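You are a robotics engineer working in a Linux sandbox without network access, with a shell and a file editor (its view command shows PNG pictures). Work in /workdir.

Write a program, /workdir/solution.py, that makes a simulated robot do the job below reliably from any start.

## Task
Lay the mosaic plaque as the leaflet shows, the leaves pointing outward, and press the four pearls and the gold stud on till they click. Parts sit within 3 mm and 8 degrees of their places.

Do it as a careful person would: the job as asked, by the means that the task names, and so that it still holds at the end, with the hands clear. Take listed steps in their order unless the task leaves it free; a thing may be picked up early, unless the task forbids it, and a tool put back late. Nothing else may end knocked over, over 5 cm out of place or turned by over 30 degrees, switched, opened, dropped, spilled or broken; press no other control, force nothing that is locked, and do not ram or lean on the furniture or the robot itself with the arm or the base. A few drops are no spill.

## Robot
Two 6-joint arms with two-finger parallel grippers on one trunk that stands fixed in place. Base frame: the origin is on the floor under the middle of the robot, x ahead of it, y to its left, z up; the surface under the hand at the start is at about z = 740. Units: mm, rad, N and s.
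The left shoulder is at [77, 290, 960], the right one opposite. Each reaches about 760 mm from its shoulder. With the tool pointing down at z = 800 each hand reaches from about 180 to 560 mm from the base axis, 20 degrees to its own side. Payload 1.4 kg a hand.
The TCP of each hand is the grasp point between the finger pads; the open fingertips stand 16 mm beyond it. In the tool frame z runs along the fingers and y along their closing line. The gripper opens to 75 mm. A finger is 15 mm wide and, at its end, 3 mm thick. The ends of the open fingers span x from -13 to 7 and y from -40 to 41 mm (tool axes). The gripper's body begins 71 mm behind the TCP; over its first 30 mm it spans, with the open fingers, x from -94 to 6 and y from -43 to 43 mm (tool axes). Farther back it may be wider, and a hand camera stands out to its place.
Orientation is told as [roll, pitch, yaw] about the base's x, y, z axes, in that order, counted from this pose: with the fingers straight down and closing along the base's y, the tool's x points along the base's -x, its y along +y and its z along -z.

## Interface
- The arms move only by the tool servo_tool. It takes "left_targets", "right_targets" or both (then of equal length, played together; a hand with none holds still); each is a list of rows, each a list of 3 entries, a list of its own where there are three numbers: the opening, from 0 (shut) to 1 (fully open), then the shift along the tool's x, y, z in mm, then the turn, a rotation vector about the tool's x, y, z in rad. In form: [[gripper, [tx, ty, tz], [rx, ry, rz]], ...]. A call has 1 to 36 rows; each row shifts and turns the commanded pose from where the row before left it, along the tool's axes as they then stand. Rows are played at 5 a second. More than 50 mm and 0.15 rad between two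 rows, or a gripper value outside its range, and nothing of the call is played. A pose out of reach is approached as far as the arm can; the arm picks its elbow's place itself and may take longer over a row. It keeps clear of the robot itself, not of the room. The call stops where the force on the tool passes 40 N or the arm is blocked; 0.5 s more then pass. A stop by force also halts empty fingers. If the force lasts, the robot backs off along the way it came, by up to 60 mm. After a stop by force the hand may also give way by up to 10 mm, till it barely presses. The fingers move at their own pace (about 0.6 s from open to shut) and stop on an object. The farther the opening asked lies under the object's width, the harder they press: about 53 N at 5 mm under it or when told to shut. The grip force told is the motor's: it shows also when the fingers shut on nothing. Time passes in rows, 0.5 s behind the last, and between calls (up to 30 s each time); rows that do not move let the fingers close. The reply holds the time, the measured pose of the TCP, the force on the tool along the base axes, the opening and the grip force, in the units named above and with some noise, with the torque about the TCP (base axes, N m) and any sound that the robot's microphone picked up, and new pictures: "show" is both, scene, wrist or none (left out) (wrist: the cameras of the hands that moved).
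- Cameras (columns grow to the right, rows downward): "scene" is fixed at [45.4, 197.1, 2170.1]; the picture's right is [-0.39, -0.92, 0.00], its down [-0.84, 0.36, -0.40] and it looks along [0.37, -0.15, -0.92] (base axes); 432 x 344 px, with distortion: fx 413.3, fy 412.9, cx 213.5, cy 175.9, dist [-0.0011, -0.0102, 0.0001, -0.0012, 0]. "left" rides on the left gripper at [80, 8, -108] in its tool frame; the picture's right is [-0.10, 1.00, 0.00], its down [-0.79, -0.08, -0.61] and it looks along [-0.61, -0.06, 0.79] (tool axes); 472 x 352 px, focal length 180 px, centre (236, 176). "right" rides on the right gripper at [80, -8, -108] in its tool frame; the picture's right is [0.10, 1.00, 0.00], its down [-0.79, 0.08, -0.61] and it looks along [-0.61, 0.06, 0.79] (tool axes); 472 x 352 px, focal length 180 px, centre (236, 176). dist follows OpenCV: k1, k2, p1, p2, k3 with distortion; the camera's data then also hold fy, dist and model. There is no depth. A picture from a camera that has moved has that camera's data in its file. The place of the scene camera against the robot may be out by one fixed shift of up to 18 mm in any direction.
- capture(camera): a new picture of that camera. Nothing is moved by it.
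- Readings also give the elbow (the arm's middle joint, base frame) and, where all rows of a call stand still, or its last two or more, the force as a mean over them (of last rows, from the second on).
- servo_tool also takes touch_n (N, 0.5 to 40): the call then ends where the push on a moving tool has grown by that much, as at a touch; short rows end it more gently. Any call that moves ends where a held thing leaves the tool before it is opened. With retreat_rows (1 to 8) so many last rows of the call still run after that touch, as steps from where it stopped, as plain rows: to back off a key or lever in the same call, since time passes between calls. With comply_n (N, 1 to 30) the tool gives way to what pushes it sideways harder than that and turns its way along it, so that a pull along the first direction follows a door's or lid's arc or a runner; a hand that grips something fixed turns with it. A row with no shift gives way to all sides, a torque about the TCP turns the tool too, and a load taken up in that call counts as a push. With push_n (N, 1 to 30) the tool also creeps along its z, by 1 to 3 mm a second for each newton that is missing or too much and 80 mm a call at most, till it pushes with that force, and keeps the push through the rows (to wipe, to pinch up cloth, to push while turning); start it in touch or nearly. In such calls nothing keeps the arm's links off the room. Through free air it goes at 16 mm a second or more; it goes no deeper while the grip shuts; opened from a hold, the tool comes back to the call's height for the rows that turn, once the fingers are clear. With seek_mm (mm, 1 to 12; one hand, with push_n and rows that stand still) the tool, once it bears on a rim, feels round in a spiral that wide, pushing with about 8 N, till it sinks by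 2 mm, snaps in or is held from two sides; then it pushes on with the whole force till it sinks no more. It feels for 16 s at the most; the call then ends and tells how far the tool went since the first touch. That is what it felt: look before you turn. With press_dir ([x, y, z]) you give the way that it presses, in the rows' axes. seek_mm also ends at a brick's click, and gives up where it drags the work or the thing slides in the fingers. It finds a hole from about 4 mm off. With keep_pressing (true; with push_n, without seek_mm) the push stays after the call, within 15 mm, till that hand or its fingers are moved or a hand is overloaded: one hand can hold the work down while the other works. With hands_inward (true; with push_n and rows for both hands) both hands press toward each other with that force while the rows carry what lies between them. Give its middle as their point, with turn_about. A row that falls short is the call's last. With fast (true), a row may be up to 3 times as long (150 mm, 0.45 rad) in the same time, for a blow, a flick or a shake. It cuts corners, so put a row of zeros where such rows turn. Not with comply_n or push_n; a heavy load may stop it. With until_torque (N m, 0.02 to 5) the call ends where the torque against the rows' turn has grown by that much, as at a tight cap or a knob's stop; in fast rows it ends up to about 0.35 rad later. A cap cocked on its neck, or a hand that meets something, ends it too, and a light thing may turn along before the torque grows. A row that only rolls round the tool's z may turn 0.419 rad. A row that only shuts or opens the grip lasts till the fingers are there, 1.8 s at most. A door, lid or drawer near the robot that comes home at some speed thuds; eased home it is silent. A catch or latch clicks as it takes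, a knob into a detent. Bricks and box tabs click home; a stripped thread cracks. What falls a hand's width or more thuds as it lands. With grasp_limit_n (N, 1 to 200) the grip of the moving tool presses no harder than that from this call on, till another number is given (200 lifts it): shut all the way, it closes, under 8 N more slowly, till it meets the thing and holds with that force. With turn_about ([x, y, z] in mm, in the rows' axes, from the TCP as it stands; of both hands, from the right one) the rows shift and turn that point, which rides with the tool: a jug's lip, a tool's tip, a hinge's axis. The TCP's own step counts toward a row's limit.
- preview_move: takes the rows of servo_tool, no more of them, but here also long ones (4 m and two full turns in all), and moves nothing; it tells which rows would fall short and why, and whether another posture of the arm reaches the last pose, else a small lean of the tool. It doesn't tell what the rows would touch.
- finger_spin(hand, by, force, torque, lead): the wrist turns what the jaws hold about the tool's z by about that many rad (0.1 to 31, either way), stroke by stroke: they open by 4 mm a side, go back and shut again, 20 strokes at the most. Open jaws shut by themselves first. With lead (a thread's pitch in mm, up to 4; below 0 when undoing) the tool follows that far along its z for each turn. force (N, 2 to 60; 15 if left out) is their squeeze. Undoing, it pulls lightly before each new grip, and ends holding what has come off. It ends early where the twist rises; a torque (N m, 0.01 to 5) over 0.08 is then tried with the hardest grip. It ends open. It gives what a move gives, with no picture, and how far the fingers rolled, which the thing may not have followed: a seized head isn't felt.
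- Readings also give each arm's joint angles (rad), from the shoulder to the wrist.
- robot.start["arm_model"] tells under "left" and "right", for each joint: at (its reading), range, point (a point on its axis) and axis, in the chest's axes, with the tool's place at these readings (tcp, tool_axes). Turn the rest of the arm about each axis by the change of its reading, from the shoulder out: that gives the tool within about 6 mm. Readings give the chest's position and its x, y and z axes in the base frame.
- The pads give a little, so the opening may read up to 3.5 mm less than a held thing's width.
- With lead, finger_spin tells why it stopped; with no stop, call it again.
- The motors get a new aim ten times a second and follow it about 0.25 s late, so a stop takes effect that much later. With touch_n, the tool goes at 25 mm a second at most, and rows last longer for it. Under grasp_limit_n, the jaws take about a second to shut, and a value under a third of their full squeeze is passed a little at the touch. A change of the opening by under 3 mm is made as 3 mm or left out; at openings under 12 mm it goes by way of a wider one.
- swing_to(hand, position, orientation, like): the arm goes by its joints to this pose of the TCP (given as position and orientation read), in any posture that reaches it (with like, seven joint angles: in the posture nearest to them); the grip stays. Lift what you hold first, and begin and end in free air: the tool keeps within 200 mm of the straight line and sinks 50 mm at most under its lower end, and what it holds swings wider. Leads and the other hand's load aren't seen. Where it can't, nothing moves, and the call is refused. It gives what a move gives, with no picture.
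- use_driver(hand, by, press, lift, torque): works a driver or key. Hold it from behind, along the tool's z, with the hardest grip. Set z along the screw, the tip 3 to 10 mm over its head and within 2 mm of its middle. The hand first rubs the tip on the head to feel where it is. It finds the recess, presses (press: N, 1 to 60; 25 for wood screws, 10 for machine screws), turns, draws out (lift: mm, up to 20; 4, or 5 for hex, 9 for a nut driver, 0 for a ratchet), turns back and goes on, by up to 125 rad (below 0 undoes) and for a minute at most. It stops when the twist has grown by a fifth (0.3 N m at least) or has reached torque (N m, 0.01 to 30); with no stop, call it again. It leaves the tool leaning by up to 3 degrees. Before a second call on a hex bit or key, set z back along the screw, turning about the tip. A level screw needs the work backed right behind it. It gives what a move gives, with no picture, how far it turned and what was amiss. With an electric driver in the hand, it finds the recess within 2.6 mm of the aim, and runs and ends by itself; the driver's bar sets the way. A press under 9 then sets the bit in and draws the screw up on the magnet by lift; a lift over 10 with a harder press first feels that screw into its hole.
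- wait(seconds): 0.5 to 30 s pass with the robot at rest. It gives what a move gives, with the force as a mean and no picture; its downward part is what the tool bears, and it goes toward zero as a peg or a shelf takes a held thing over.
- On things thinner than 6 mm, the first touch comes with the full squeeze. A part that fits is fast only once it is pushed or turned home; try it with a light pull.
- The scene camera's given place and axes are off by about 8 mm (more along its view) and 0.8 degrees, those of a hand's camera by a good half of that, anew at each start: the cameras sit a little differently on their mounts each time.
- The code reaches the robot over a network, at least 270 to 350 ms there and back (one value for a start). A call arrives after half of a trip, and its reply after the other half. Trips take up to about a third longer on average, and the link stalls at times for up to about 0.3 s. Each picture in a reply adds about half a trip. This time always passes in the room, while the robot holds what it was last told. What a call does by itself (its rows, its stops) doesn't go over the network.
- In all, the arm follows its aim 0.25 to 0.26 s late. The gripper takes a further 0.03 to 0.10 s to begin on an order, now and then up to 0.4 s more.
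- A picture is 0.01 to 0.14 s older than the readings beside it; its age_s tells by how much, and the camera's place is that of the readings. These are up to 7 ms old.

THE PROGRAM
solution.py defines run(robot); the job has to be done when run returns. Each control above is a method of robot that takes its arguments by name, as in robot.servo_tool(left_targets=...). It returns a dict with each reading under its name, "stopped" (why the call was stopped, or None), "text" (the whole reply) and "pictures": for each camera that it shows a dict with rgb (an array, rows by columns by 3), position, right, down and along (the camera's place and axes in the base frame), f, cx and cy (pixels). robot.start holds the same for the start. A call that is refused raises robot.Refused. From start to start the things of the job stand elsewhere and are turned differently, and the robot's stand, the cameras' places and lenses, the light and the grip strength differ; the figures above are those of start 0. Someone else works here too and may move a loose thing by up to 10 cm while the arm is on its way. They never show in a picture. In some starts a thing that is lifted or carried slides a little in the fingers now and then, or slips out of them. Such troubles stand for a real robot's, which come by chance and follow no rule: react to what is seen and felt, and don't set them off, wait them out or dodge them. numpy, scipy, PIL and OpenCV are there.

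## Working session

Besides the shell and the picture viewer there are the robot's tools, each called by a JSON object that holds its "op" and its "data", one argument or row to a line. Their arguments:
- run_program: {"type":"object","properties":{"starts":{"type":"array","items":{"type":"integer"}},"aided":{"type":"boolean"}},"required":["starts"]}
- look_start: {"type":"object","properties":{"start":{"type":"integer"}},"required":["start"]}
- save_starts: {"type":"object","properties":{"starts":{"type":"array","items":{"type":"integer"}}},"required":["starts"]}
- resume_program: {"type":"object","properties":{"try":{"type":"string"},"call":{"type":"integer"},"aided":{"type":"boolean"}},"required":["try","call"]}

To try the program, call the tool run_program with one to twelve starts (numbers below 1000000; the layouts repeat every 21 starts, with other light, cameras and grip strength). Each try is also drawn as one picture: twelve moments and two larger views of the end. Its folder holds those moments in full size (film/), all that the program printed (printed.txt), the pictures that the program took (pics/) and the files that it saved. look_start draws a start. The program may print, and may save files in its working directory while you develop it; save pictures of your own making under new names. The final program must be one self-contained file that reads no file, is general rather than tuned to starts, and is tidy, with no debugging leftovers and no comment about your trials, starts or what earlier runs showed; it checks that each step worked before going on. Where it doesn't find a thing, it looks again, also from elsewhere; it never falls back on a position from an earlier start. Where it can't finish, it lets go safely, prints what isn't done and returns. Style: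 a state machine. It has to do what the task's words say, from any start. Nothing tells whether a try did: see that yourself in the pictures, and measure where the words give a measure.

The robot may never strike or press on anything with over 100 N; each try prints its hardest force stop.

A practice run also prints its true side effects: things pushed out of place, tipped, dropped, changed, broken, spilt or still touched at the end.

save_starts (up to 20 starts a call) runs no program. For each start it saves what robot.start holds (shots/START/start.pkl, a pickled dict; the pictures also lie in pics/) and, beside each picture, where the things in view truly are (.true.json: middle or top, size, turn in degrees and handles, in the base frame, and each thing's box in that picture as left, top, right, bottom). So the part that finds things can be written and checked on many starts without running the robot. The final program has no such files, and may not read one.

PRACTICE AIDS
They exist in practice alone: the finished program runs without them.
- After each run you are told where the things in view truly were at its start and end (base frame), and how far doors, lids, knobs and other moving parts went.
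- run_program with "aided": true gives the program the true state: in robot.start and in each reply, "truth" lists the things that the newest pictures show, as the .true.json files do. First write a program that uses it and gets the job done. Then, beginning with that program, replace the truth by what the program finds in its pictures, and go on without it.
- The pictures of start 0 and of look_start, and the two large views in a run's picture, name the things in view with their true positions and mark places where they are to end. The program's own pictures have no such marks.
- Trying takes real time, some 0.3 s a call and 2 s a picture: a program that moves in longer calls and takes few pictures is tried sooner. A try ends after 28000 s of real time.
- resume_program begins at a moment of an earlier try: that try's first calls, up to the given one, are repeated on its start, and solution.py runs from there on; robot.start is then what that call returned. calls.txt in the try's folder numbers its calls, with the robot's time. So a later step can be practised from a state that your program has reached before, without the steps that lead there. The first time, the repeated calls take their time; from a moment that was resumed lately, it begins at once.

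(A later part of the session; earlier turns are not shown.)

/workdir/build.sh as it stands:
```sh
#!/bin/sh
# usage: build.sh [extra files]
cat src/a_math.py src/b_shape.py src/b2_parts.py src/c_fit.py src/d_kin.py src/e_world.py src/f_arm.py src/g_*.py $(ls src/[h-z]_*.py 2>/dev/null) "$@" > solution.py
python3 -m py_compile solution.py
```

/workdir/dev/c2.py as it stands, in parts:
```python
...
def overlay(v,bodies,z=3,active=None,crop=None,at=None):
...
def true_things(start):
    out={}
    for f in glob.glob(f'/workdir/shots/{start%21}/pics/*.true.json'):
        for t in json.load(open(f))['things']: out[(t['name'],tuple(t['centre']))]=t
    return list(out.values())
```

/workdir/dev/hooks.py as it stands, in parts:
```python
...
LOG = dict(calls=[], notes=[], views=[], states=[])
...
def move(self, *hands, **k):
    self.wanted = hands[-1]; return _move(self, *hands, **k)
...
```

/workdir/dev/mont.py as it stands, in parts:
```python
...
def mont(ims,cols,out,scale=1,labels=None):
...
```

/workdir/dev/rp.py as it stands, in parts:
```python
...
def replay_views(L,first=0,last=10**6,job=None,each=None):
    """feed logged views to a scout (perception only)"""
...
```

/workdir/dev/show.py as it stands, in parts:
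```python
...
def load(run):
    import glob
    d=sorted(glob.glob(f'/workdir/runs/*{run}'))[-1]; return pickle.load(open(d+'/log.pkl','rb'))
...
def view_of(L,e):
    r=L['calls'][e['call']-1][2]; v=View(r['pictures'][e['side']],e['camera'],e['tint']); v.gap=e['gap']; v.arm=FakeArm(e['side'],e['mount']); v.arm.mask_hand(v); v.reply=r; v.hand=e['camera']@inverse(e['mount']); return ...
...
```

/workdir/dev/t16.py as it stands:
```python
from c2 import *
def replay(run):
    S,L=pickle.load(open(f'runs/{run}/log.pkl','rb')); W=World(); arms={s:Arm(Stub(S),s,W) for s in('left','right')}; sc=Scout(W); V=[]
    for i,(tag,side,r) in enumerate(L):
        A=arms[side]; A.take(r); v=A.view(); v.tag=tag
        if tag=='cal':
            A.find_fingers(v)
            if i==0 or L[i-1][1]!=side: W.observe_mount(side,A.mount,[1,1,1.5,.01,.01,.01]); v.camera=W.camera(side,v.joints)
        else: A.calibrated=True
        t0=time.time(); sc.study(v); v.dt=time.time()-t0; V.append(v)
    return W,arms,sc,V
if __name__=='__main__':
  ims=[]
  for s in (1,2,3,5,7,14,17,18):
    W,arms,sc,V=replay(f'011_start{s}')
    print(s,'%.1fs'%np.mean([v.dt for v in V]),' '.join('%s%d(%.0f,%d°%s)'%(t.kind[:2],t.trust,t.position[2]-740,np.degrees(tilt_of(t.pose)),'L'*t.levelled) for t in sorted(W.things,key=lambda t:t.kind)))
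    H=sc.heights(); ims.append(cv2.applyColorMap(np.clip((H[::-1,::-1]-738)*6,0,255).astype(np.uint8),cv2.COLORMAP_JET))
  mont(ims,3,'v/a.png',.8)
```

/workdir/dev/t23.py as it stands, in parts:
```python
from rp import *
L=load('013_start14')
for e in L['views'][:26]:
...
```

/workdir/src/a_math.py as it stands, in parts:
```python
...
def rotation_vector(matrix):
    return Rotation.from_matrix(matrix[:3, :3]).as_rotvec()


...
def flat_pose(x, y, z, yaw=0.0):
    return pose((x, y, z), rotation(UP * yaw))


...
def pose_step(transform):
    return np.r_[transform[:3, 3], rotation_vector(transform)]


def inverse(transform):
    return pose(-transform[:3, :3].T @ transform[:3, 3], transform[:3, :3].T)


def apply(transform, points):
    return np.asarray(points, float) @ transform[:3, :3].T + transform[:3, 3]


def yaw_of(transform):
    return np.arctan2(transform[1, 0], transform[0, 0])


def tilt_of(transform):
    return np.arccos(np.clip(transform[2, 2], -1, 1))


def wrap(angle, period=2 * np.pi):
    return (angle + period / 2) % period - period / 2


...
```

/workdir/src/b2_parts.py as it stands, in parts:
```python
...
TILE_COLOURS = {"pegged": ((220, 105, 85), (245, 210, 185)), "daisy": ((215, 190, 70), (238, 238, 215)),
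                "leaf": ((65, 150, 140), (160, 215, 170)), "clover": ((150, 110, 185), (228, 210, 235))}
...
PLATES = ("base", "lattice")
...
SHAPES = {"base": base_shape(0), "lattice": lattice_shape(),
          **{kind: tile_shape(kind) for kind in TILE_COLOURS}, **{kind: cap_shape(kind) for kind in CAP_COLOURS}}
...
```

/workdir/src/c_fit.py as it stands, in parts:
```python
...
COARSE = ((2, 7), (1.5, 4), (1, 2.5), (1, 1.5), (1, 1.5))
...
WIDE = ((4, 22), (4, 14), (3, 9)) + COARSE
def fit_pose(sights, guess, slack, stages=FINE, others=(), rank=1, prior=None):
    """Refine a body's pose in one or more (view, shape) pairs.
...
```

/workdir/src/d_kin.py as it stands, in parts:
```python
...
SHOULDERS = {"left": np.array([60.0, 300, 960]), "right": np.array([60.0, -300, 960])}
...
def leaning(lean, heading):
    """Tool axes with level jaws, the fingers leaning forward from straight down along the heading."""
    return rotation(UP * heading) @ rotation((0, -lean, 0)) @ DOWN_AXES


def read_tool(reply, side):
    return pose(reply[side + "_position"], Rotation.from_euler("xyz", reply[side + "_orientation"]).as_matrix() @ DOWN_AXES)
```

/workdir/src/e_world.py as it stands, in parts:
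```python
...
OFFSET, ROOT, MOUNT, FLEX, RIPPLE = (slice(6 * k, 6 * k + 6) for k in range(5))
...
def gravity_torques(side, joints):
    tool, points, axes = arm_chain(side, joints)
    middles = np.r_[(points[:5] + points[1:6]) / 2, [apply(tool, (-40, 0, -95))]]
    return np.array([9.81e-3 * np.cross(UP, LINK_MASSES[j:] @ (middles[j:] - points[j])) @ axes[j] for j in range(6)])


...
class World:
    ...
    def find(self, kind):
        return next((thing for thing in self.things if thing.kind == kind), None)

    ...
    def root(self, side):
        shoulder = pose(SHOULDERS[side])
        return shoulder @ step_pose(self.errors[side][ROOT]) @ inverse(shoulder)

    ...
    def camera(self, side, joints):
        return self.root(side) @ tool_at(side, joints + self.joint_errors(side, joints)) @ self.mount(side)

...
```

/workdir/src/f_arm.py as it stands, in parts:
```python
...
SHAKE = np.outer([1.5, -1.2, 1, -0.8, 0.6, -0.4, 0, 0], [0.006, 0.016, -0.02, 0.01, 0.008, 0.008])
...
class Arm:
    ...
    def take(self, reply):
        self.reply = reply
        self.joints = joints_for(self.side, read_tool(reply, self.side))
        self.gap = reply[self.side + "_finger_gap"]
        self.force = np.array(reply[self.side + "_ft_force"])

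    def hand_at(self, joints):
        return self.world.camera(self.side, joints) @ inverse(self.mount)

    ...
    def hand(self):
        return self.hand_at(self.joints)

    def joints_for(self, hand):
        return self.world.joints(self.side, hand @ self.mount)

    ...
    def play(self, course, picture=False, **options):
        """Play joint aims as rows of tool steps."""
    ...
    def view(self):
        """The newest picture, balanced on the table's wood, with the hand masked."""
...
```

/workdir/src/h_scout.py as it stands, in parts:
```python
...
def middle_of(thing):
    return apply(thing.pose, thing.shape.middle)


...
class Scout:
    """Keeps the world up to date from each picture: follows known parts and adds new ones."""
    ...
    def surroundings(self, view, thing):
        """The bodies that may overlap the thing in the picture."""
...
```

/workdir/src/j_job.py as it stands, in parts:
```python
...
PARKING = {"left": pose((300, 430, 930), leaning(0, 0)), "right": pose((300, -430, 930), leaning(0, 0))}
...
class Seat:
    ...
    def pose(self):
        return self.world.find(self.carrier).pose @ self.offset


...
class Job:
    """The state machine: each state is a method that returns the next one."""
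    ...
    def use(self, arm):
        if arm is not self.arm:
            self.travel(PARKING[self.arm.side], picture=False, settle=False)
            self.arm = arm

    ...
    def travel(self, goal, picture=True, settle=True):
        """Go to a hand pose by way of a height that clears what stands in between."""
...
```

View /workdir/runs/013_start1/film.png

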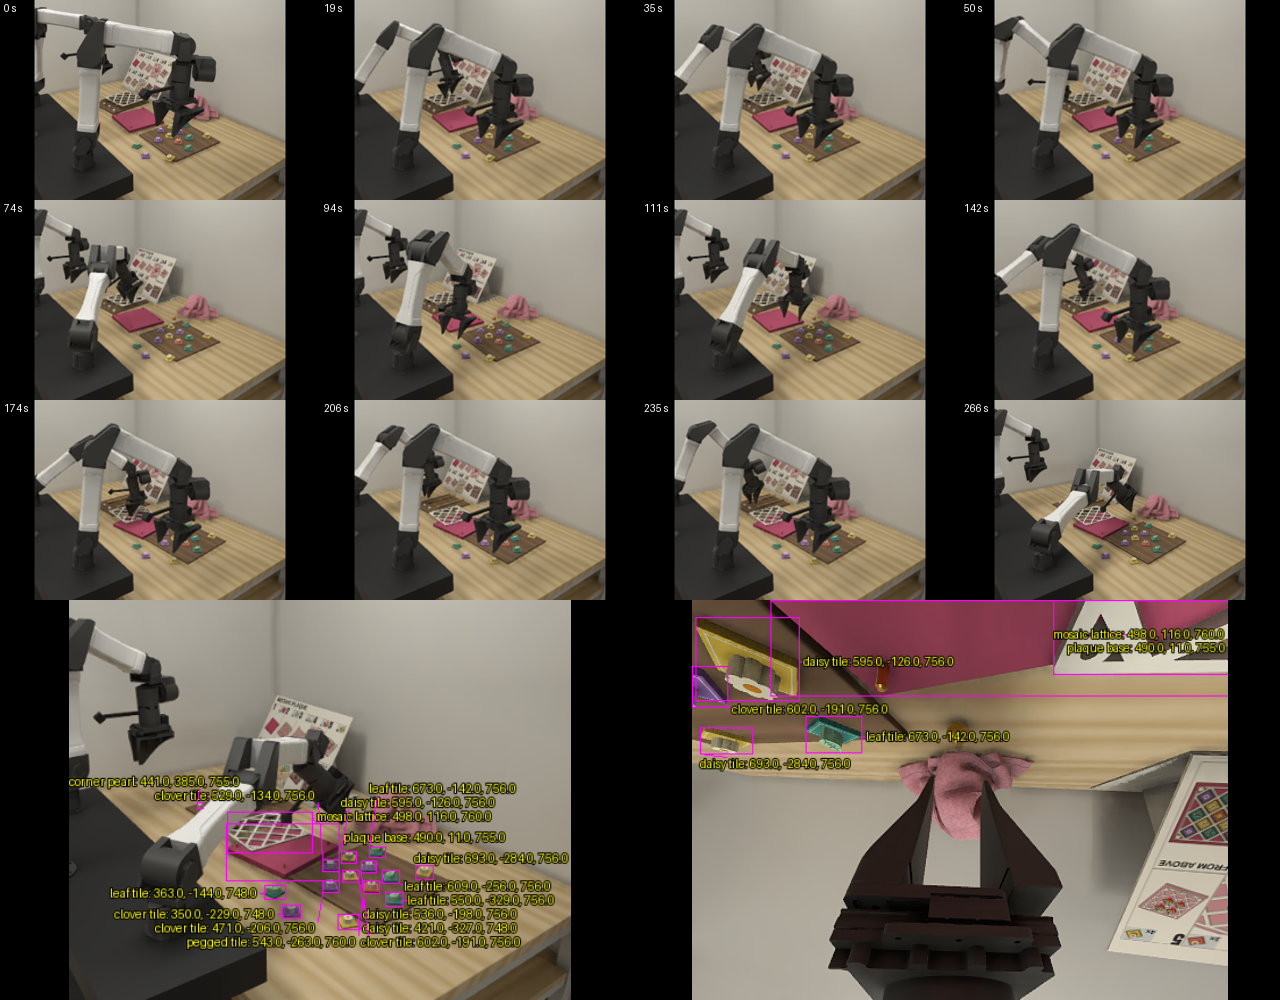

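```bash
cd /workdir && cat > dev/t24.py <<'EOF'
from rp import *
L=load('013_start1')
for k in range(25,42):
    n,kw,r=L['calls'][k-1]
    print(k,r['left_position'],r['left_ft_force'],[(t['name'][-5:],t['centre'],t['yaw'],t['tilt']) for t in r.get('truth',[]) if 'tile' not in t['name']])
EOF
python3 dev/t24.py | sed 's/\.0,/,/g; s/\.0\]/]/g'; python3 dev/show.py 013_start1 31,32 1.7 0 raw
```

```text
25 [282.6, 414.9, 928.4] [0.9, 0.1, -1.3] [(' base', [507, 74, 755], -93, 0), ('ttice', [593, 345, 762], -83, 0), ('pearl', [454, 354, 755], -173, 0)]
26 [597.1, 341.2, 811.6] [-3.1, -0.7, 0.4] [(' base', [507, 74, 755], -93, 0), ('ttice', [593, 345, 762], -83, 0), ('pearl', [454, 354, 755], -173, 0)]
27 [597.1, 341.9, 767.8] [-4.5, -1, 0.8] [(' base', [507, 74, 755], -93, 0), ('ttice', [593, 345, 762], -83, 0), ('pearl', [454, 354, 755], -173, 0)]
28 [599.2, 342.7, 766.9] [-2.9, -0.8, -0.5] [(' base', [507, 74, 755], -93, 0), ('ttice', [593, 345, 762], -83, 0), ('pearl', [454, 354, 755], -173, 0)]
29 [597.3, 343.1, 762.9] [-2.1, 0.6, 0.1] [(' base', [507, 74, 755], -93, 0), ('ttice', [593, 345, 762], -83, 0), ('pearl', [454, 354, 755], -173, 0)]
30 [599.1, 344.2, 764.6] [14.5, 2.6, -3.7] [(' base', [507, 74, 755], -93, 0), ('ttice', [590, 341, 763], -83, 0), ('pearl', [454, 354, 755], -173, 0)]
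31 [605.2, 343.5, 791.9] [3.2, -0.3, 1.4] [(' base', [507, 74, 755], -93, 0), ('ttice', [584, 340, 790], -83, 2), ('pearl', [454, 354, 755], -173, 0)]
32 [467.6, 174.8, 784.3] [-13.5, 11.5, 0] [(' base', [482, 24, 755], -75, 0), ('ttice', [444, 178, 765], -89, 2), ('pearl', [445, 333, 755], -175, 0)]
33 [505.4, 102, 783.9] [-2, 0.8, -1.3] [(' base', [490, 11, 755], -77, 0), ('ttice', [507, 91, 782], -92, 5), ('pearl', [445, 333, 755], -175, 0)]
34 [500, 117.6, 780] [2.4, 0, -0.9] [(' base', [490, 11, 755], -77, 0), ('ttice', [502, 107, 777], -91, 2), ('pearl', [445, 333, 755], -175, 0)]
35 [496.6, 123.1, 779.6] [1.2, -1.3, -0.6] [(' base', [490, 11, 755], -77, 0), ('ttice', [499, 113, 775], -91, 1), ('pearl', [445, 333, 755], -175, 0)]
36 [496.1, 127.4, 778.7] [0.9, -0.8, -1.1] [(' base', [490, 11, 755], -77, 0), ('ttice', [498, 117, 774], -91, 0), ('pearl', [445, 333, 755], -175, 0)]
37 [496.2, 127.8, 773.4] [-6.4, 3.8, 2.3] [(' base', [490, 11, 755], -77, 0), ('ttice', [498, 117, 770], -91, 1), ('pearl', [445, 333, 755], -175, 0)]
38 [497.3, 127.2, 773.9] [-2.5, 0.5, 1.7] [(' base', [490, 11, 755], -77, 0), ('ttice', [498, 116, 760], -91, 0), ('pearl', [445, 333, 755], -175, 0)]
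39 [498.5, 126.6, 825.2] [-0.8, 0, -0.7] [(' base', [490, 11, 755], -77, 0), ('ttice', [498, 116, 760], -91, 0), ('pearl', [445, 333, 755], -175, 0)]
40 [476.3, 302.5, 809.8] [1.4, -0.4, -0.1] [(' base', [490, 11, 755], -77, 0), ('ttice', [498, 116, 760], -91, 0), ('pearl', [441, 385, 755], -175, 0)]
41 [455.5, 303.6, 804] [2.6, -0.1, 0.1] [(' base', [490, 11, 755], -77, 0), ('ttice', [498, 116, 760], -91, 0), ('pearl', [441, 385, 755], -175, 0)]
```

View /workdir/v/a.png

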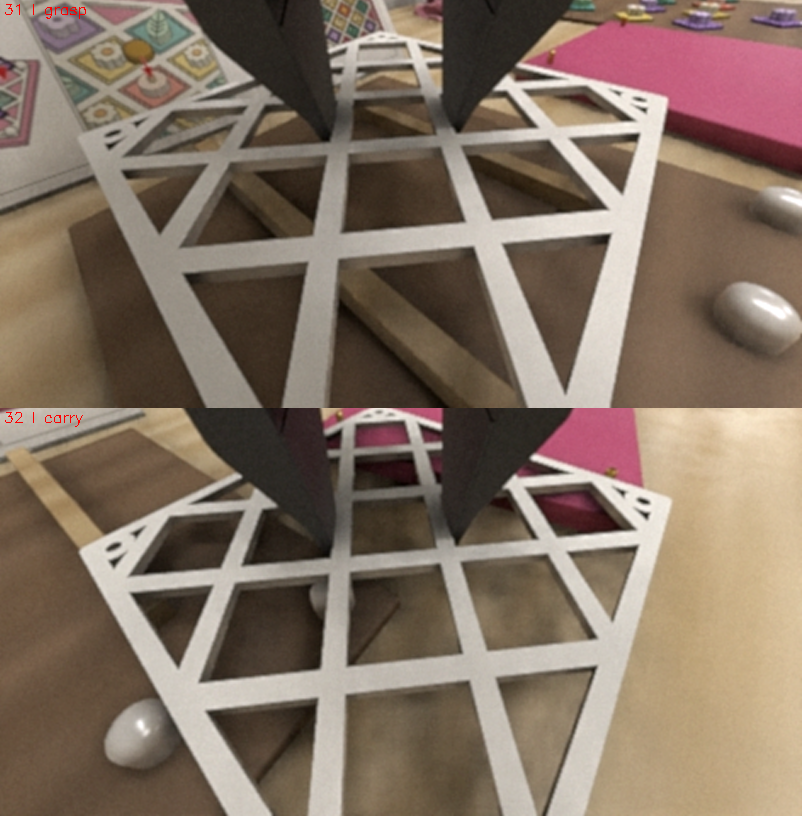

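```bash
cd /workdir && cat > dev/t25.py <<'EOF'
from rp import *
Scout.relocate=lambda *a:None
for run,last,calls in (('013_start1',29,(26,27,28,29,31)),('013_start14',27,(26,27,29,30,31))):
    L=load(run); J=replay_views(L,last=last); W=J.world; A=J.arms['left']; base=W.find('base'); ims=[]
    for k in calls:
        A.take(L['calls'][k-1][2]); v=A.view(); e=[e for e in L['views'] if e['call']==k][0]
        oth=[(SHAPES['lattice'],A.hand@e['load'][1],2)] if e['load'] else []
        f=fit_pose([(v,base.shape)],base.pose,(9,9,9,.03,.03,.03),WIDE,oth)
        print(k,A.joints,'%.2f/%d'%(f.score,f.count),pose_step(inverse(base.pose)@f.pose)*[1,1,1,57,57,57],A.hand[:3,3],gravity_torques('left',A.joints))
        ims.append(overlay(v,[(t.shape,t.pose,1) for t in W.things if t.kind!='lattice'],1.6)[180:])
    if run.endswith('1'): mont(ims[2:],2,'v/a.png',1,calls[2:])
EOF
python3 dev/t25.py
```

```text
26 [ 0.09  1.21 -0.97  1.12 -0.23  0.71] 0.82/200 [-13.01  43.17  17.69   2.4   -1.19   2.57] [614.4  349.16 818.2 ] [ 0.   13.32  5.34  0.26  0.08  0.  ]
27 [ 0.1   1.28 -0.95  1.04 -0.23  0.71] 1.00/93 [ 0.   44.64 11.56  1.35  0.05 -0.13] [614.75 349.82 773.87] [ 0.   13.48  5.29  0.24  0.08  0.  ]
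28 [ 0.1   1.3  -0.98  1.06 -0.23  0.71] 0.84/87 [-0.   42.42  7.94  2.6   0.01  0.23] [616.75 350.63 772.99] [ 0.   13.53  5.3   0.24  0.08  0.  ]
29 [ 0.1   1.33 -1.02  1.08 -0.24  0.72] 0.75/75 [ 0.01 41.06  7.51  2.44  0.17 -0.68] [614.84 351.1  768.68] [ 0.   13.57  5.28  0.22  0.08  0.  ]
31 [ 0.1   1.35 -1.19  1.2  -0.23  0.71] 0.74/142 [15.97 22.78  8.91  0.21  0.5   0.88] [621.98 351.45 798.14] [ 0.   13.65  5.31  0.25  0.08  0.  ]
26 [ 0.01  1.1  -0.75  0.98 -0.27  0.8 ] 0.98/164 [ 0.   42.62 17.34  2.4  -0.24  0.3 ] [598.03 283.83 811.5 ] [ 0.   12.95  5.33  0.29  0.09  0.  ]
27 [ 0.01  1.15 -0.69  0.87 -0.27  0.8 ] 0.97/85 [-0.   42.35 11.96  1.59  0.15 -0.78] [600.56 285.42 774.59] [ 0.   13.05  5.25  0.3   0.09  0.  ]
29 [ 0.01  1.12 -0.7   0.91 -0.27  0.8 ] 0.94/108 [-0.02 44.81 15.13  2.15 -0.62  0.95] [599.23 284.05 792.09] [ 0.   12.98  5.29  0.3   0.09  0.  ]
30 [-0.45  0.85 -0.21  0.62 -0.16  0.48] 0.68/135 [-1.26 -0.31 -1.22  0.15 -0.81  0.  ] [501.25  71.42 802.37] [ 0.   11.48  5.08  0.39  0.05 -0.  ]
31 [-0.45  0.88 -0.21  0.58 -0.16  0.48] 0.57/107 [-0.38 -0.39 -0.5  -0.43 -0.09 -0.17] [501.71  68.6  785.78] [ 0.   11.58  4.99  0.39  0.05 -0.  ]
```

View /workdir/v/a.png

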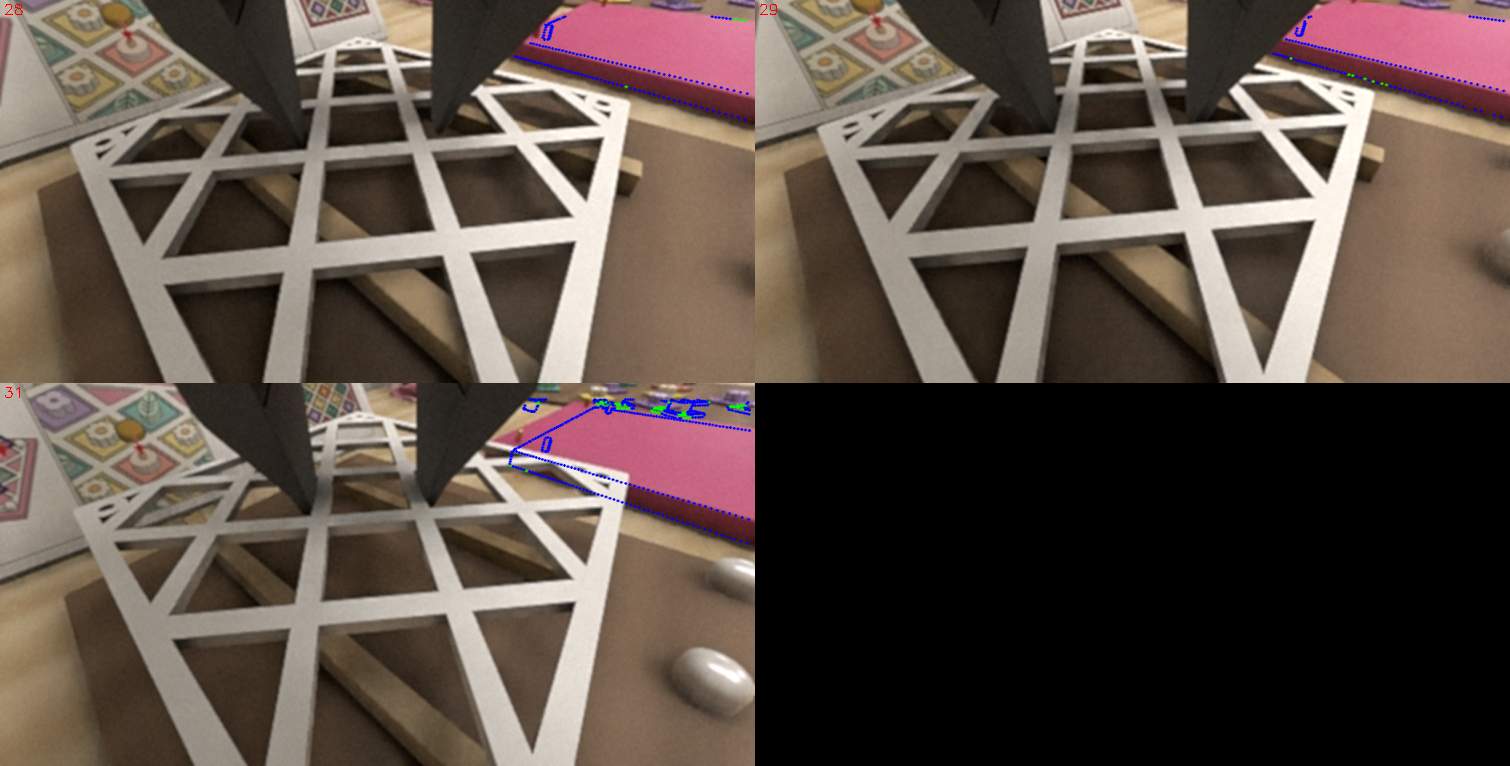

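```bash
cd /workdir && cat > dev/t25.py <<'EOF'
from rp import *
Scout.relocate=lambda *a:None
def each(J,v,e):
    if v.call>22: print(v.call,[(t.kind,t.position,np.degrees(tilt_of(t.pose)).round(1),t.last_view is v) for t in J.world.things if t.kind in PLATES],v.camera[:3,3])
L=load('013_start14'); J=replay_views(L,last=31,each=each)
for k in (26,27,29,30,31): print(k,[(t['name'][-5:],t['centre'],t['yaw'],t['tilt']) for t in L['calls'][k-1][2]['truth'] if 'tile' not in t['name']],L['calls'][k-1][2]['left_position'])
EOF
python3 dev/t25.py | sed 's/array//g; s/np.float64//g'
```

```text
23 [('base', ([510.48,  20.24, 758.  ]), (0.1), True), ('lattice', ([602.8 , 282.39, 760.48]), (0.2), False)] [ 487.17 -240.5   925.33]
24 [('base', ([510.42,  20.01, 758.  ]), (0.1), False), ('lattice', ([602.68, 282.18, 760.38]), (0.2), False)] [ 489.35 -361.07  937.64]
26 [('base', ([510.47,  19.97, 758.  ]), (0.1), False), ('lattice', ([602.83, 282.17, 760.35]), (0.2), True)] [527.8  365.04 880.26]
27 [('base', ([510.51,  19.98, 758.  ]), (0.1), False), ('lattice', ([602.91, 282.19, 760.33]), (0.2), True)] [529.76 366.41 843.51]
29 [('base', ([510.51,  19.98, 758.  ]), (0.1), True)] [528.64 365.4  860.89]
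30 [('base', ([510.51,  19.98, 758.  ]), (0.1), False)] [441.35 160.48 871.46]
31 [('base', ([510.51,  19.98, 758.  ]), (0.1), False)] [441.96 157.84 854.76]
26 [(' base', [501.0, 28.0, 755.0], -8.0, 0), ('ttice', [595.0, 290.0, 762.0], -90.0, 0), ('pearl', [458.0, 264.0, 755.0], 180.0, 0)] [593.4, 289.9, 807.3]
27 [(' base', [501.0, 28.0, 755.0], -8.0, 0), ('ttice', [595.0, 290.0, 762.0], -90.0, 0), (' stud', [672.0, -121.0, 755.0], -140.0, 0)] [596.0, 291.5, 770.4]
29 [(' base', [501.0, 28.0, 755.0], -8.0, 0), ('ttice', [594.0, 289.0, 780.0], -90.0, 0), ('pearl', [458.0, 264.0, 755.0], 180.0, 0)] [594.6, 290.1, 787.9]
30 [(' base', [501.0, 28.0, 755.0], -8.0, 0), ('ttice', [495.0, 77.0, 790.0], -97.0, 1), (' stud', [672.0, -121.0, 755.0], -140.0, 0)] [497.4, 81.5, 797.1]
31 [(' base', [501.0, 28.0, 755.0], -8.0, 0), ('ttice', [495.0, 74.0, 773.0], -97.0, 0), (' stud', [672.0, -121.0, 755.0], -140.0, 0)] [497.9, 78.7, 780.5]
```

```bash
cd /workdir && cat > dev/t25.py <<'EOF'
from rp import *
Scout.relocate=lambda *a:None
ims=[];lab=[]
def each(J,v,e):
    if v.call in (25,26,27,29,31):
        b=J.world.find('base'); print(v.call,b.position,b.last_view is v,J.world.errors['left'][RIPPLE]*1e3)
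        if v.call in(26,29,31): ims.append(overlay(v,[(b.shape,b.pose,1)]+J.scout.surroundings(v,b),2.5,active=1)[290:600,650:]); lab.append(v.call)
for r in ('013_start14','013_start1'): J=replay_views(load(r),last=31,each=each)
mont(ims,3,'v/a.png',1,lab)
EOF
python3 dev/t25.py
```

```text
26 [510.47  19.97 758.  ] False [-0.51 -0.22  0.02  0.82  0.   -0.32]
27 [510.51  19.98 758.  ] False [-0.42 -0.4   0.01  1.46  0.42 -0.52]
29 [510.51  19.98 758.  ] True [-0.29 -0.21  0.07  0.97  1.25 -0.48]
31 [510.51  19.98 758.  ] False [-0.01 -0.    0.    0.02  0.03 -0.01]
26 [523.26  76.89 758.  ] False [-0.  0.  0.  0. -0.  0.]
27 [523.26  76.89 758.  ] False [-0.  0.  0.  0. -0.  0.]
29 [523.26  76.89 758.  ] False [-0.  0.  0.  0. -0.  0.]
31 [523.26  76.89 758.  ] False [-0.  0.  0.  0. -0.  0.]
```

View /workdir/v/a.png

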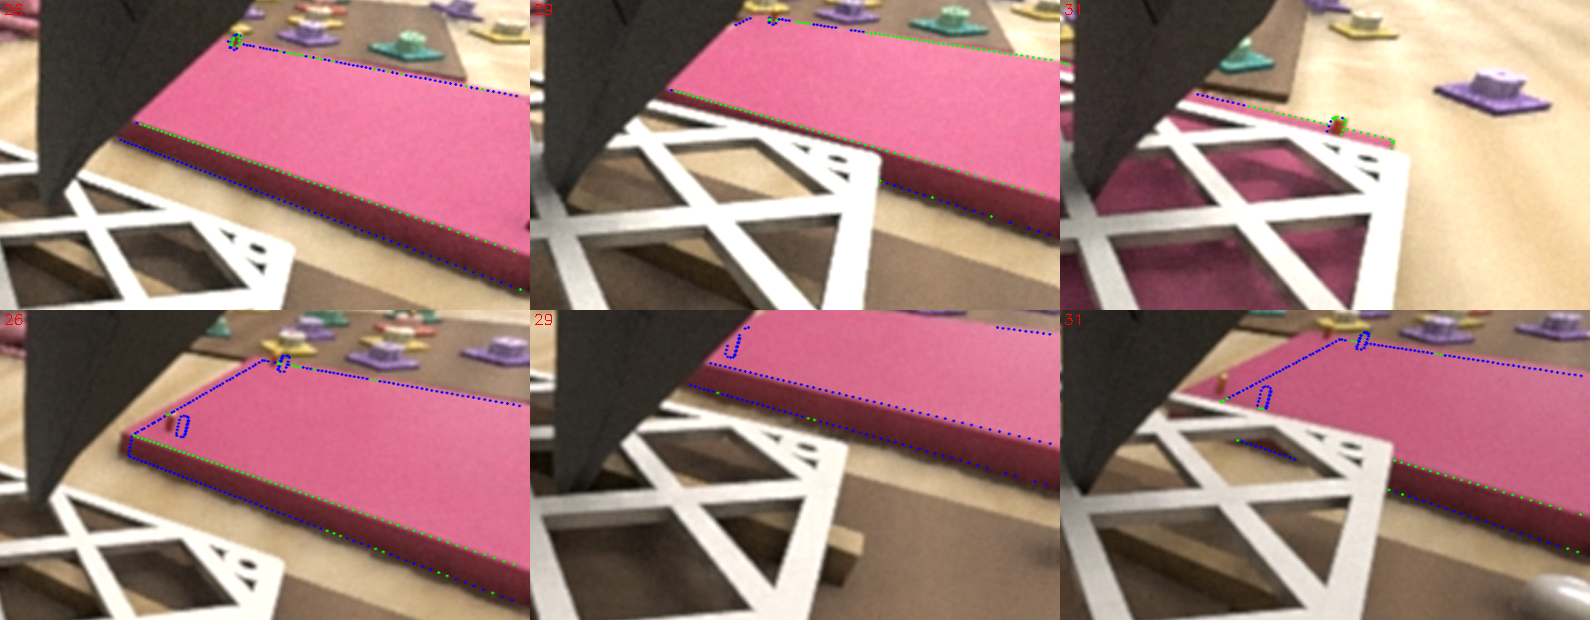

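```bash
cd /workdir && cat > dev/t25.py <<'EOF'
from rp import *
Scout.relocate=lambda *a:None
L=load('013_start1')
for e in L['views']:
    if e['side']=='left' and e['call']<40: print(e['call'],[(k[:2],f) for k,P,f in e['parts'] if k in PLATES],end='; ')
J=replay_views(L,last=24); W=J.world; A=J.arms['left']; lat=W.find('lattice'); print(); print(W.errors['left'].reshape(5,6)*[[1e3],[1],[1],[1e3],[1e3]])
for k in (2,3,6,7,8,9,26,27,28,29):
    A.take(L['calls'][k-1][2]); v=A.view(); e=[e for e in L['views'] if e['call']==k][0]
    P=[p for kk,p,f in e['parts'] if kk=='lattice'][0]; g=v.camera@inverse(e['camera'])@P
    f=fit_pose([(v,lat.shape)],g,(9,9,9,.03,.03,.03),COARSE)
    true_hand=lat.pose@inverse(f.pose)@A.hand
    r=L['calls'][k-1][2]
    print(k,A.joints,'%.2f'%f.score,true_hand[:3,3]-A.hand[:3,3],(A.joints_for(true_hand)-A.joints)*1e3, np.array(r['left_joint angles']))
EOF
python3 dev/t25.py
```

```text
2 [('ba', True), ('la', True)]; 3 [('ba', True), ('la', True)]; 4 [('ba', True), ('la', False)]; 5 [('ba', True), ('la', True)]; 6 [('ba', True), ('la', True)]; 7 [('ba', True), ('la', True)]; 8 [('ba', False), ('la', True)]; 9 [('ba', True), ('la', True)]; 10 [('ba', True), ('la', True)]; 26 [('ba', False), ('la', True)]; 27 [('ba', False), ('la', True)]; 28 [('ba', False), ('la', True)]; 29 [('ba', False), ('la', True)]; 31 [('ba', False)]; 32 [('ba', False)]; 33 [('ba', False)]; 34 [('ba', False)]; 35 [('ba', False)]; 36 [('ba', False)]; 37 [('ba', False)]; 39 [('ba', False), ('la', True)]; 
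[[ -0.56   8.06 -25.62 -73.23 -47.02  14.51]
 [ -3.45  12.77   0.13  -0.    -0.01  -0.  ]
 [ -4.28   1.13   6.44   0.    -0.     0.  ]
 [  0.     0.72   0.39   6.65  27.4   -0.  ]
 [ -0.     0.13   0.42   1.43  -0.04   0.22]]
2 [-0.47  0.56 -0.41  1.32 -0.    0.01] 0.99 [ 2.17  0.   -0.43] [  2.47  11.06 -15.78   6.49  -0.42   0.52] [ 0.47  0.56  0.    1.16  1.32  1.57 -0.01]
3 [-0.52  0.82 -0.58  1.24  0.22 -0.74] 0.96 [ 1.02  1.53 -0.11] [ 4.55 -0.98  2.25 -2.8  -2.72  3.29] [0.52 0.82 0.   0.99 1.23 1.79 0.74]
6 [-0.46  0.99 -0.88  1.38  0.04 -0.01] 0.97 [-0.71  1.5  -0.72] [  1.89 -10.4   22.53 -11.04   0.44   1.1 ] [0.46 0.99 0.   0.69 1.38 1.61 0.01]
7 [ 0.06  0.95 -0.66  1.21  0.04 -0.02] 0.94 [-0.57  0.21  0.4 ] [ 0.35 -3.56  5.05 -1.34  0.68 -0.8 ] [-0.06  0.95  0.    0.91  1.21  1.61  0.02]
8 [ 0.37  0.66 -0.15  1.07  0.05 -0.03] 0.96 [ 1.11 -0.86  0.02] [-2.71  3.08 -5.23  2.43 -0.46 -0.83] [-0.37  0.67  0.    1.42  1.07  1.62  0.03]
9 [-0.02  0.41  0.26  0.93  0.05 -0.03] 0.98 [ 0.98 -1.88  0.02] [-5.63  5.76 -8.22  5.16  2.13 -7.89] [0.02 0.41 0.   1.83 0.93 1.62 0.03]
26 [ 0.09  1.21 -0.97  1.12 -0.23  0.71] 0.93 [-6.91 -1.89  0.65] [ -3.27 -69.64 134.73 -65.81   3.79  -1.81] [-0.09  1.21  0.    0.6   1.12  1.34 -0.71]
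27 [ 0.1   1.28 -0.95  1.04 -0.23  0.71] 0.87 [-7.32 -1.62  2.01] [ -3.31 -70.87 133.86 -63.49   6.2   -3.33] [-0.1   1.28  0.    0.62  1.05  1.34 -0.71]
28 [ 0.1   1.3  -0.98  1.06 -0.23  0.71] 0.86 [-7.75 -2.59  2.13] [ -4.69 -81.02 154.16 -74.47   5.2   -3.04] [-0.1   1.3   0.    0.58  1.06  1.34 -0.71]
29 [ 0.1   1.33 -1.02  1.08 -0.24  0.72] 0.86 [-10.87  -2.49   1.61] [  -4.04 -111.16  217.08 -106.59    5.6    -3.35] [-0.1   1.33  0.    0.55  1.08  1.33 -0.72]
```

```bash
cd /workdir && cat > exp/e6.py <<'EOF'

SURVEY={'left':((560,340),),'right':()}
Scout.relocate=lambda *a:None
def choose(self):
    A=self.arms['left']; self.use(A); b=self.world.find('lattice').position; q0=A.joints_for(pose(b+[-20,0,60],leaning(.3,0)))
    A.move(pose(b+[-60,0,80],leaning(.3,0)))
    for q3 in (-.5,-.7,-.8,-.9,-1.0,-1.1,-1.2,-1.0,-.8,-.6):
        q=q0.copy(); d=q3-q[2]; q[1]-=d*.5; q[2]+=d; q[3]-=d*.5
        A.play([A.aim+(q-A.aim)*k/3 for k in (1,2,3)]+list(q+SHAKE),True); v=A.view()
        LOG['views'].append(dict(call=len(LOG['calls']),side='left',state='sweep',camera=v.camera,mount=A.mount,gap=v.gap,tint=np.median(A.tints[:12],0),parts=[(t.kind,t.pose,0) for t in self.world.things],load=None,aim=q))
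Job.choose=choose
CALIBRATION=CALIBRATION[:5]
_cal=Job.calibrate
def calibrate(self):
    r=self.arms.pop('right'); self.travel(PARKING['right'],False,False); self.arm=self.arms['left']; return _cal(self)
Job.calibrate=calibrate
EOF
./build.sh dev/hooks.py exp/e6.py; cat > dev/t26.py <<'EOF'
from rp import *
for run in sys.argv[1:]:
  L=load(run); print(run); prev=None
  for e in L['views']:
    if e['state']!='sweep': continue
    v=view_of(L,e); P=[p for k,p,f in e['parts'] if k=='lattice'][0]; r=v.reply
    f=fit_pose([(v,SHAPES['lattice'])],P if prev is None else prev,(19,19,9,.03,.03,.03),WIDE[1:]); prev=f.pose
    th=P@inverse(f.pose)@v.hand; q=joints_for('left',read_tool(r,'left'))
    print(e['aim'][1:4],q[1:4],'%.2f'%f.score,th[:3,3]-v.hand[:3,3],rotation_vector(th@inverse(v.hand))*57,r['left_position'],r['left_elbow'],r['left_ft_force'])
EOF
```

```text
(no output)
```

{"op": "run_program", "data": {
  "starts": [1,2]
}}

```text
start 1: the program ran to its end; ended at 70 s after 18 calls; force stops 0; side effects: none; picture: runs/014_start1/film.png
truly, at the start (base frame, mm): plaque base middle [507.0, 74.0, 755.0], turned -93.0 degrees; mosaic lattice middle [593.0, 345.0, 762.0], turned -83.0 degrees; daisy tile middle [527.0, -167.0, 756.0], turned 7.0 degrees; daisy tile middle [415.0, -307.0, 753.0], turned 145.0 degrees; daisy tile middle [673.0, -270.0, 756.0], turned -114.0 degrees; daisy tile middle [593.0, -101.0, 756.0], turned -7.0 degrees; leaf tile middle [363.0, -144.0, 748.0], turned 61.0 degrees; leaf tile middle [527.0, -299.0, 756.0], turned -92.0 degrees; leaf tile middle [593.0, -233.0, 756.0], turned -85.0 degrees; leaf tile middle [669.0, -126.0, 756.0], turned -109.0 degrees; clover tile middle [461.0, -167.0,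 756.0], turned -84.0 degrees; clover tile middle [350.0, -229.0, 748.0], turned 16.0 degrees; clover tile middle [527.0, -101.0, 756.0], turned -84.0 degrees; clover tile middle [593.0, -167.0, 756.0], turned 180.0 degrees; pegged tile middle [527.0, -233.0, 760.0], turned -91.0 degrees; corner pearl middle [447.0, 405.0, 755.0], turned -173.0 degrees
truly, at the end (base frame, mm): plaque base middle [507.0, 74.0, 755.0], turned -93.0 degrees; mosaic lattice middle [593.0, 345.0, 762.0], turned -83.0 degrees; daisy tile middle [527.0, -167.0, 756.0], turned 7.0 degrees; daisy tile middle [415.0, -307.0, 753.0], turned 145.0 degrees; daisy tile middle [673.0, -270.0, 756.0], turned -114.0 degrees; daisy tile middle [593.0, -101.0, 756.0], turned -7.0 degrees; leaf tile middle [363.0, -144.0, 748.0], turned 61.0 degrees; leaf tile middle [527.0, -299.0, 756.0], turned -92.0 degrees; leaf tile middle [593.0, -233.0, 756.0], turned -85.0 degrees; clover tile middle [461.0, -167.0, 756.0], turned -84.0 degrees; clover tile middle [350.0, -229.0, 748.0], turned 16.0 degrees; clover tile middle [527.0, -101.0, 756.0], turned -84.0 degrees; corner pearl middle [454.0, 354.0, 755.0], turned -173.0 degrees; corner pearl middle [460.0, 302.0, 755.0], turned -173.0 degrees; corner pearl middle [455.0, 237.0, 755.0], turned -168.0 degrees; dome stud middle [676.0, -29.0, 749.0], turned -107.0 degrees
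calls 18 views 16 cpu 3

start 2: the program ran to its end; ended at 73 s after 18 calls; force stops 0; side effects: none; picture: runs/014_start2/film.png
truly, at the start (base frame, mm): plaque base middle [407.0, 136.0, 755.0], turned 102.0 degrees; mosaic lattice middle [545.0, 390.0, 762.0], turned -90.0 degrees; daisy tile middle [477.0, -117.0, 756.0], turned 7.0 degrees; daisy tile middle [411.0, -183.0, 756.0], turned 0.0 degrees; daisy tile middle [596.0, -265.0, 756.0], turned -4.0 degrees; daisy tile middle [543.0, -51.0, 756.0], turned -7.0 degrees; leaf tile middle [368.0, -43.0, 754.0], turned -149.0 degrees; leaf tile middle [493.0, -257.0, 756.0], turned -83.0 degrees; leaf tile middle [543.0, -183.0, 756.0], turned -85.0 degrees; leaf tile middle [624.0, -109.0, 756.0], turned -164.0 degrees; clover tile middle [275.0, -126.0, 748.0], turned -139.0 degrees; clover tile middle [411.0, -249.0, 756.0], turned -179.0 degrees; clover tile middle [477.0, -51.0, 756.0], turned -84.0 degrees; clover tile middle [543.0, -117.0, 756.0], turned 180.0 degrees; pegged tile middle [629.0, -187.0, 760.0], turned 104.0 degrees; corner pearl middle [428.0, 454.0, 755.0], turned -165.0 degrees
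truly, at the end (base frame, mm): plaque base middle [407.0, 136.0, 755.0], turned 102.0 degrees; mosaic lattice middle [545.0, 390.0, 762.0], turned -90.0 degrees; daisy tile middle [477.0, -117.0, 756.0], turned 7.0 degrees; daisy tile middle [411.0, -183.0, 756.0], turned 0.0 degrees; daisy tile middle [596.0, -265.0, 756.0], turned -4.0 degrees; daisy tile middle [543.0, -51.0, 756.0], turned -7.0 degrees; leaf tile middle [368.0, -43.0, 754.0], turned -149.0 degrees; leaf tile middle [543.0, -183.0, 756.0], turned -85.0 degrees; leaf tile middle [624.0, -109.0, 756.0], turned -164.0 degrees; clover tile middle [275.0, -126.0, 748.0], turned -139.0 degrees; clover tile middle [411.0, -249.0, 756.0], turned -179.0 degrees; clover tile middle [477.0, -51.0, 756.0], turned -84.0 degrees; clover tile middle [543.0, -117.0, 756.0], turned 180.0 degrees; pegged tile middle [629.0, -187.0, 760.0], turned 104.0 degrees; corner pearl middle [428.0, 454.0, 755.0], turned -165.0 degrees; corner pearl middle [408.0, 416.0, 755.0], turned 180.0 degrees
calls 18 views 16 cpu 3
```

```bash
cd /workdir && python3 dev/t26.py 014_start1 014_start2
```

```text
014_start1
[ 0.96 -0.5   0.91] [ 0.96 -0.5   0.9 ] 0.93 [-0.05 -1.1   1.43] [-0.02  0.08 -0.02] [546.1, 337.7, 809.7] [295.8, 315.3, 1110.0] [1.4, 0.1, -0.6]
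[ 1.06 -0.7   1.01] [ 1.06 -0.7   1.  ] 0.89 [-1.14 -1.76  1.3 ] [-0.11  0.01 -0.03] [564.6, 338.8, 814.1] [310.0, 315.9, 1088.8] [0.0, 0.4, -1.3]
[ 1.11 -0.8   1.06] [ 1.1  -0.78  1.04] 0.89 [-1.81 -2.17  1.02] [-0.06  0.03 -0.07] [571.1, 339.6, 814.6] [314.8, 316.0, 1080.0] [2.3, -0.1, 0.3]
[ 1.16 -0.9   1.11] [ 1.15 -0.89  1.1 ] 0.91 [-3.9  -1.68  0.88] [-0.04  0.07 -0.04] [578.0, 340.2, 817.7] [321.1, 317.0, 1067.1] [-2.2, 0.1, 0.1]
[ 1.21 -1.    1.16] [ 1.21 -1.    1.15] 0.86 [-7.62 -2.14  0.38] [-0.03  0.05 -0.08] [583.6, 339.1, 815.1] [326.8, 315.9, 1052.9] [4.8, -0.6, -0.2]
[ 1.26 -1.1   1.21] [ 1.24 -1.06  1.18] 0.90 [-18.49  -3.9   -5.67] [-0.1   0.89 -0.11] [588.5, 341.4, 819.4] [329.0, 318.1, 1047.0] [5.3, 0.2, -0.2]
[ 1.31 -1.2   1.26] [ 1.28 -1.15  1.23] 0.90 [-20.49  -3.69  -2.54] [ 0.    0.11 -0.08] [588.7, 340.2, 816.8] [332.1, 316.9, 1035.1] [2.4, 0.8, 0.4]
[ 1.21 -1.    1.16] [ 1.18 -0.94  1.13] 0.88 [-12.37  -4.18  -4.52] [-0.07  1.17 -0.2 ] [580.0, 340.7, 817.2] [323.9, 317.0, 1060.1] [-15.0, -1.1, -1.1]
[ 1.11 -0.8   1.06] [ 1.1  -0.79  1.05] 0.28 [ -8.98 -12.44   5.82] [2.85 1.39 0.49] [571.5, 339.2, 817.4] [314.9, 316.1, 1080.0] [1.7, 0.0, -0.3]
[ 1.01 -0.6   0.96] [ 1.   -0.58  0.95] 0.92 [-0.5  -2.05  1.28] [-0.07  0.08 -0.06] [555.0, 339.4, 813.0] [301.9, 316.0, 1102.0] [-0.7, -0.6, -1.2]
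014_start2
[ 0.94 -0.5   0.83] [ 0.94 -0.5   0.83] 0.92 [-0.6   0.27 -0.15] [ 0.01  0.03 -0.04] [560.0, 397.0, 823.4] [289.2, 345.1, 1116.0] [-1.0, -0.4, -0.7]
[ 1.04 -0.7   0.93] [ 1.04 -0.7   0.93] 0.92 [-0.85  0.13 -0.06] [0.03 0.05 0.1 ] [578.0, 400.9, 826.1] [302.0, 348.1, 1094.9] [-1.4, -1.5, -0.4]
[ 1.09 -0.8   0.98] [ 1.08 -0.79  0.98] 0.92 [-0.58  0.2  -0.06] [0.04 0.1  0.06] [584.8, 402.4, 828.1] [309.1, 349.0, 1083.0] [1.0, -0.5, 0.3]
[ 1.14 -0.9   1.03] [ 1.12 -0.88  1.02] 0.93 [-0.86  0.89 -0.11] [0.05 0.08 0.14] [591.4, 404.5, 830.9] [313.0, 350.0, 1074.1] [-4.1, -0.9, -0.7]
[ 1.19 -1.    1.08] [ 1.19 -1.01  1.09] 0.93 [-1.05  0.42  0.16] [ 0.09 -0.    0.1 ] [597.3, 405.3, 832.3] [319.0, 351.0, 1060.0] [-3.6, -1.1, -0.5]
[ 1.24 -1.1   1.13] [ 1.23 -1.09  1.13] 0.92 [-1.08 -0.08 -0.19] [0.13 0.15 0.05] [600.4, 404.8, 830.0] [324.0, 352.1, 1047.1] [2.2, 0.8, 1.4]
[ 1.29 -1.2   1.18] [ 1.28 -1.18  1.17] 0.93 [-1.22 -0.46 -0.34] [0.05 0.12 0.02] [601.2, 405.5, 827.4] [328.1, 352.0, 1034.0] [-0.5, -0.4, -0.1]
[ 1.19 -1.    1.08] [ 1.17 -0.97  1.07] 0.92 [-0.82 -0.06 -0.23] [0.06 0.07 0.09] [595.2, 405.4, 830.4] [318.1, 350.8, 1062.1] [2.0, 0.5, 0.0]
[ 1.09 -0.8   0.98] [ 1.09 -0.8   0.98] 0.92 [-0.78  0.2  -0.19] [-0.01  0.05  0.06] [586.0, 402.3, 828.7] [309.0, 348.9, 1083.0] [0.4, 0.5, 0.2]
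[ 0.99 -0.6   0.88] [ 0.99 -0.6   0.88] 0.91 [-0.82 -0.28 -0.53] [0.04 0.04 0.04] [569.6, 400.8, 824.6] [296.1, 346.9, 1105.0] [2.5, 0.2, -0.1]
```

```bash
cd /workdir && cat > dev/t27.py <<'EOF'
from rp import *
import t16
for s in (1,2,3,5,7,14,17,18):
    W,arms,sc,V=t16.replay(f'011_start{s}'); T=true_things(s); b=[t for t in T if 'base' in t['name']][0]; l=[t for t in T if 'lattice' in t['name']][0]
    P=[];Q=[]
    base=W.find('base'); G=flat_pose(*b['centre'][:2],758,yaw_of(base.pose)+wrap(np.radians(b['yaw'])-yaw_of(base.pose),np.pi/2))@inverse(base.pose)
    for t in W.things:
        if t.kind in TILE_COLOURS or t.kind in PLATES:
            c=middle_of(t); u=min(T,key=lambda u:np.linalg.norm(apply(G,c)[:2]-u['centre'][:2])); P+=[c[0]+1j*c[1]]*(1+4*(t.kind in PLATES)); Q+=[complex(*u['centre'][:2])]*(1+4*(t.kind in PLATES))
    P,Q=np.array(P),np.array(Q); a=np.angle(np.sum((Q-Q.mean())*np.conj(P-P.mean()))); o=Q.mean()-P.mean()*np.exp(1j*a); G=flat_pose(o.real,o.imag,0,a)
    for side,A in arms.items():
        sh=pose(SHOULDERS[side]); R=pose_step(inverse(sh)@G@W.root(side)@sh); row=''
        for p,ln in (((300,0,100),0),((450,0,-190),0),((350,200,-190),0),((350,-200,-190),0),((600,0,-190),.6)):
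            H=pose(SHOULDERS[side]+(p[0],p[1],p[2]-100*(p[2]>0)),leaning(ln,np.arctan2(p[1],p[0]))); q=joints_for(side,H); row+=' %s'%((G@A.hand_at(q))[:3,3]-H[:3,3]).round(0)
        print(s,side[0],(W.errors[side][OFFSET]*1e3).round(0),(R*[1,1,1,1e3,1e3,1e3]).round(0),row)
EOF
python3 dev/t27.py | sed 's/\. / /g; s/\.\]/]/g; s/  */ /g'
```

```text
1 l [ 28 2 -27 -72 -46 15] [-24 4 -2 -1 -8 -14] [-2 1 4] [-1 3 2] [-2 14 2] [-3 -9 2] [-5 4 13]
1 r [ 17 26 -13 48 -0 -3] [ 7 -1 3 -2 -18 -16] [-1 -1 7] [-3 -1 5] [-1 -7 4] [-1 6 5] [-4 -1 -3]
2 l [-34 1 9 -1 2 5] [ 3 3 0 -2 -18 32] [-0 3 2] [0 2 2] [ 1 -1 1] [1 5 2] [-2 2 -0]
2 r [-42 1 1 32 33 -18] [ 7 -2 3 -6 -4 31] [-1 0 4] [-2 -3 3] [-1 -7 2] [-0 2 5] [-3 -5 -3]
3 l [ 4 -1 8 -46 -8 -46] [ -9 3 2 -3 -17 -1] [-1 0 2] [0 0 3] [1 3 1] [-2 -2 2] [-3 1 7]
3 r [ -1 25 -5 -51 -6 -13] [-14 1 9 -0 -22 -2] [-0 -1 5] [-3 -1 2] [-2 3 2] [-4 -4 2] [-4 -1 8]
5 l [ 27 18 -27 63 -12 72] [ 9 2 -2 -0 -11 -27] [-0 4 4] [-2 3 1] [ 0 -2 1] [2 9 1] [-4 3 -8]
5 r [ 23 -5 -5 55 8 -16] [ 11 2 -2 -7 -6 -28] [-3 1 4] [-3 -1 4] [ 0 -8 2] [-1 7 5] [-4 -2 -5]
7 l [ 24 12 -3 67 -26 -37] [ 16 5 -1 -3 -14 -18] [-0 1 4] [-1 1 2] [ 3 -8 1] [-0 11 2] [ -3 2 -10]
7 r [ 26 2 7 -32 -36 -30] [ -7 4 3 -4 -15 -18] [-1 -0 3] [-0 -0 4] [1 2 2] [-3 -2 4] [-3 1 7]
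14 l [ -3 10 -10 -44 -12 -45] [ 6 11 5 -2 -4 27] [18 14 3] [17 17 1] [13 21 1] [19 10 2] [14 21 6]
14 r [ -0 9 -3 -23 -15 2] [26 6 6 -4 -8 27] [32 12 5] [31 16 3] [26 15 2] [35 12 4] [29 20 5]
17 l [ -5 18 14 -15 10 -26] [ 1 4 4 -4 -27 -2] [0 3 3] [-0 1 2] [ 1 -2 1] [-1 5 2] [-2 0 1]
17 r [ 4 12 -2 24 -15 -78] [ 4 4 2 -3 -18 -0] [-1 -0 4] [-2 -0 2] [ 2 -5 1] [-3 5 3] [-4 0 -3]
18 l [ -8 7 -12 42 34 -37] [ 7 3 -3 -8 -12 -5] [-0 3 3] [-0 0 1] [ 2 -4 -0] [1 5 3] [-2 -2 -5]
18 r [ -0 16 -4 12 7 -52] [ 3 2 4 -7 -12 -3] [0 0 5] [-1 -2 4] [ 1 -4 2] [-1 2 5] [-3 -2 0]
```

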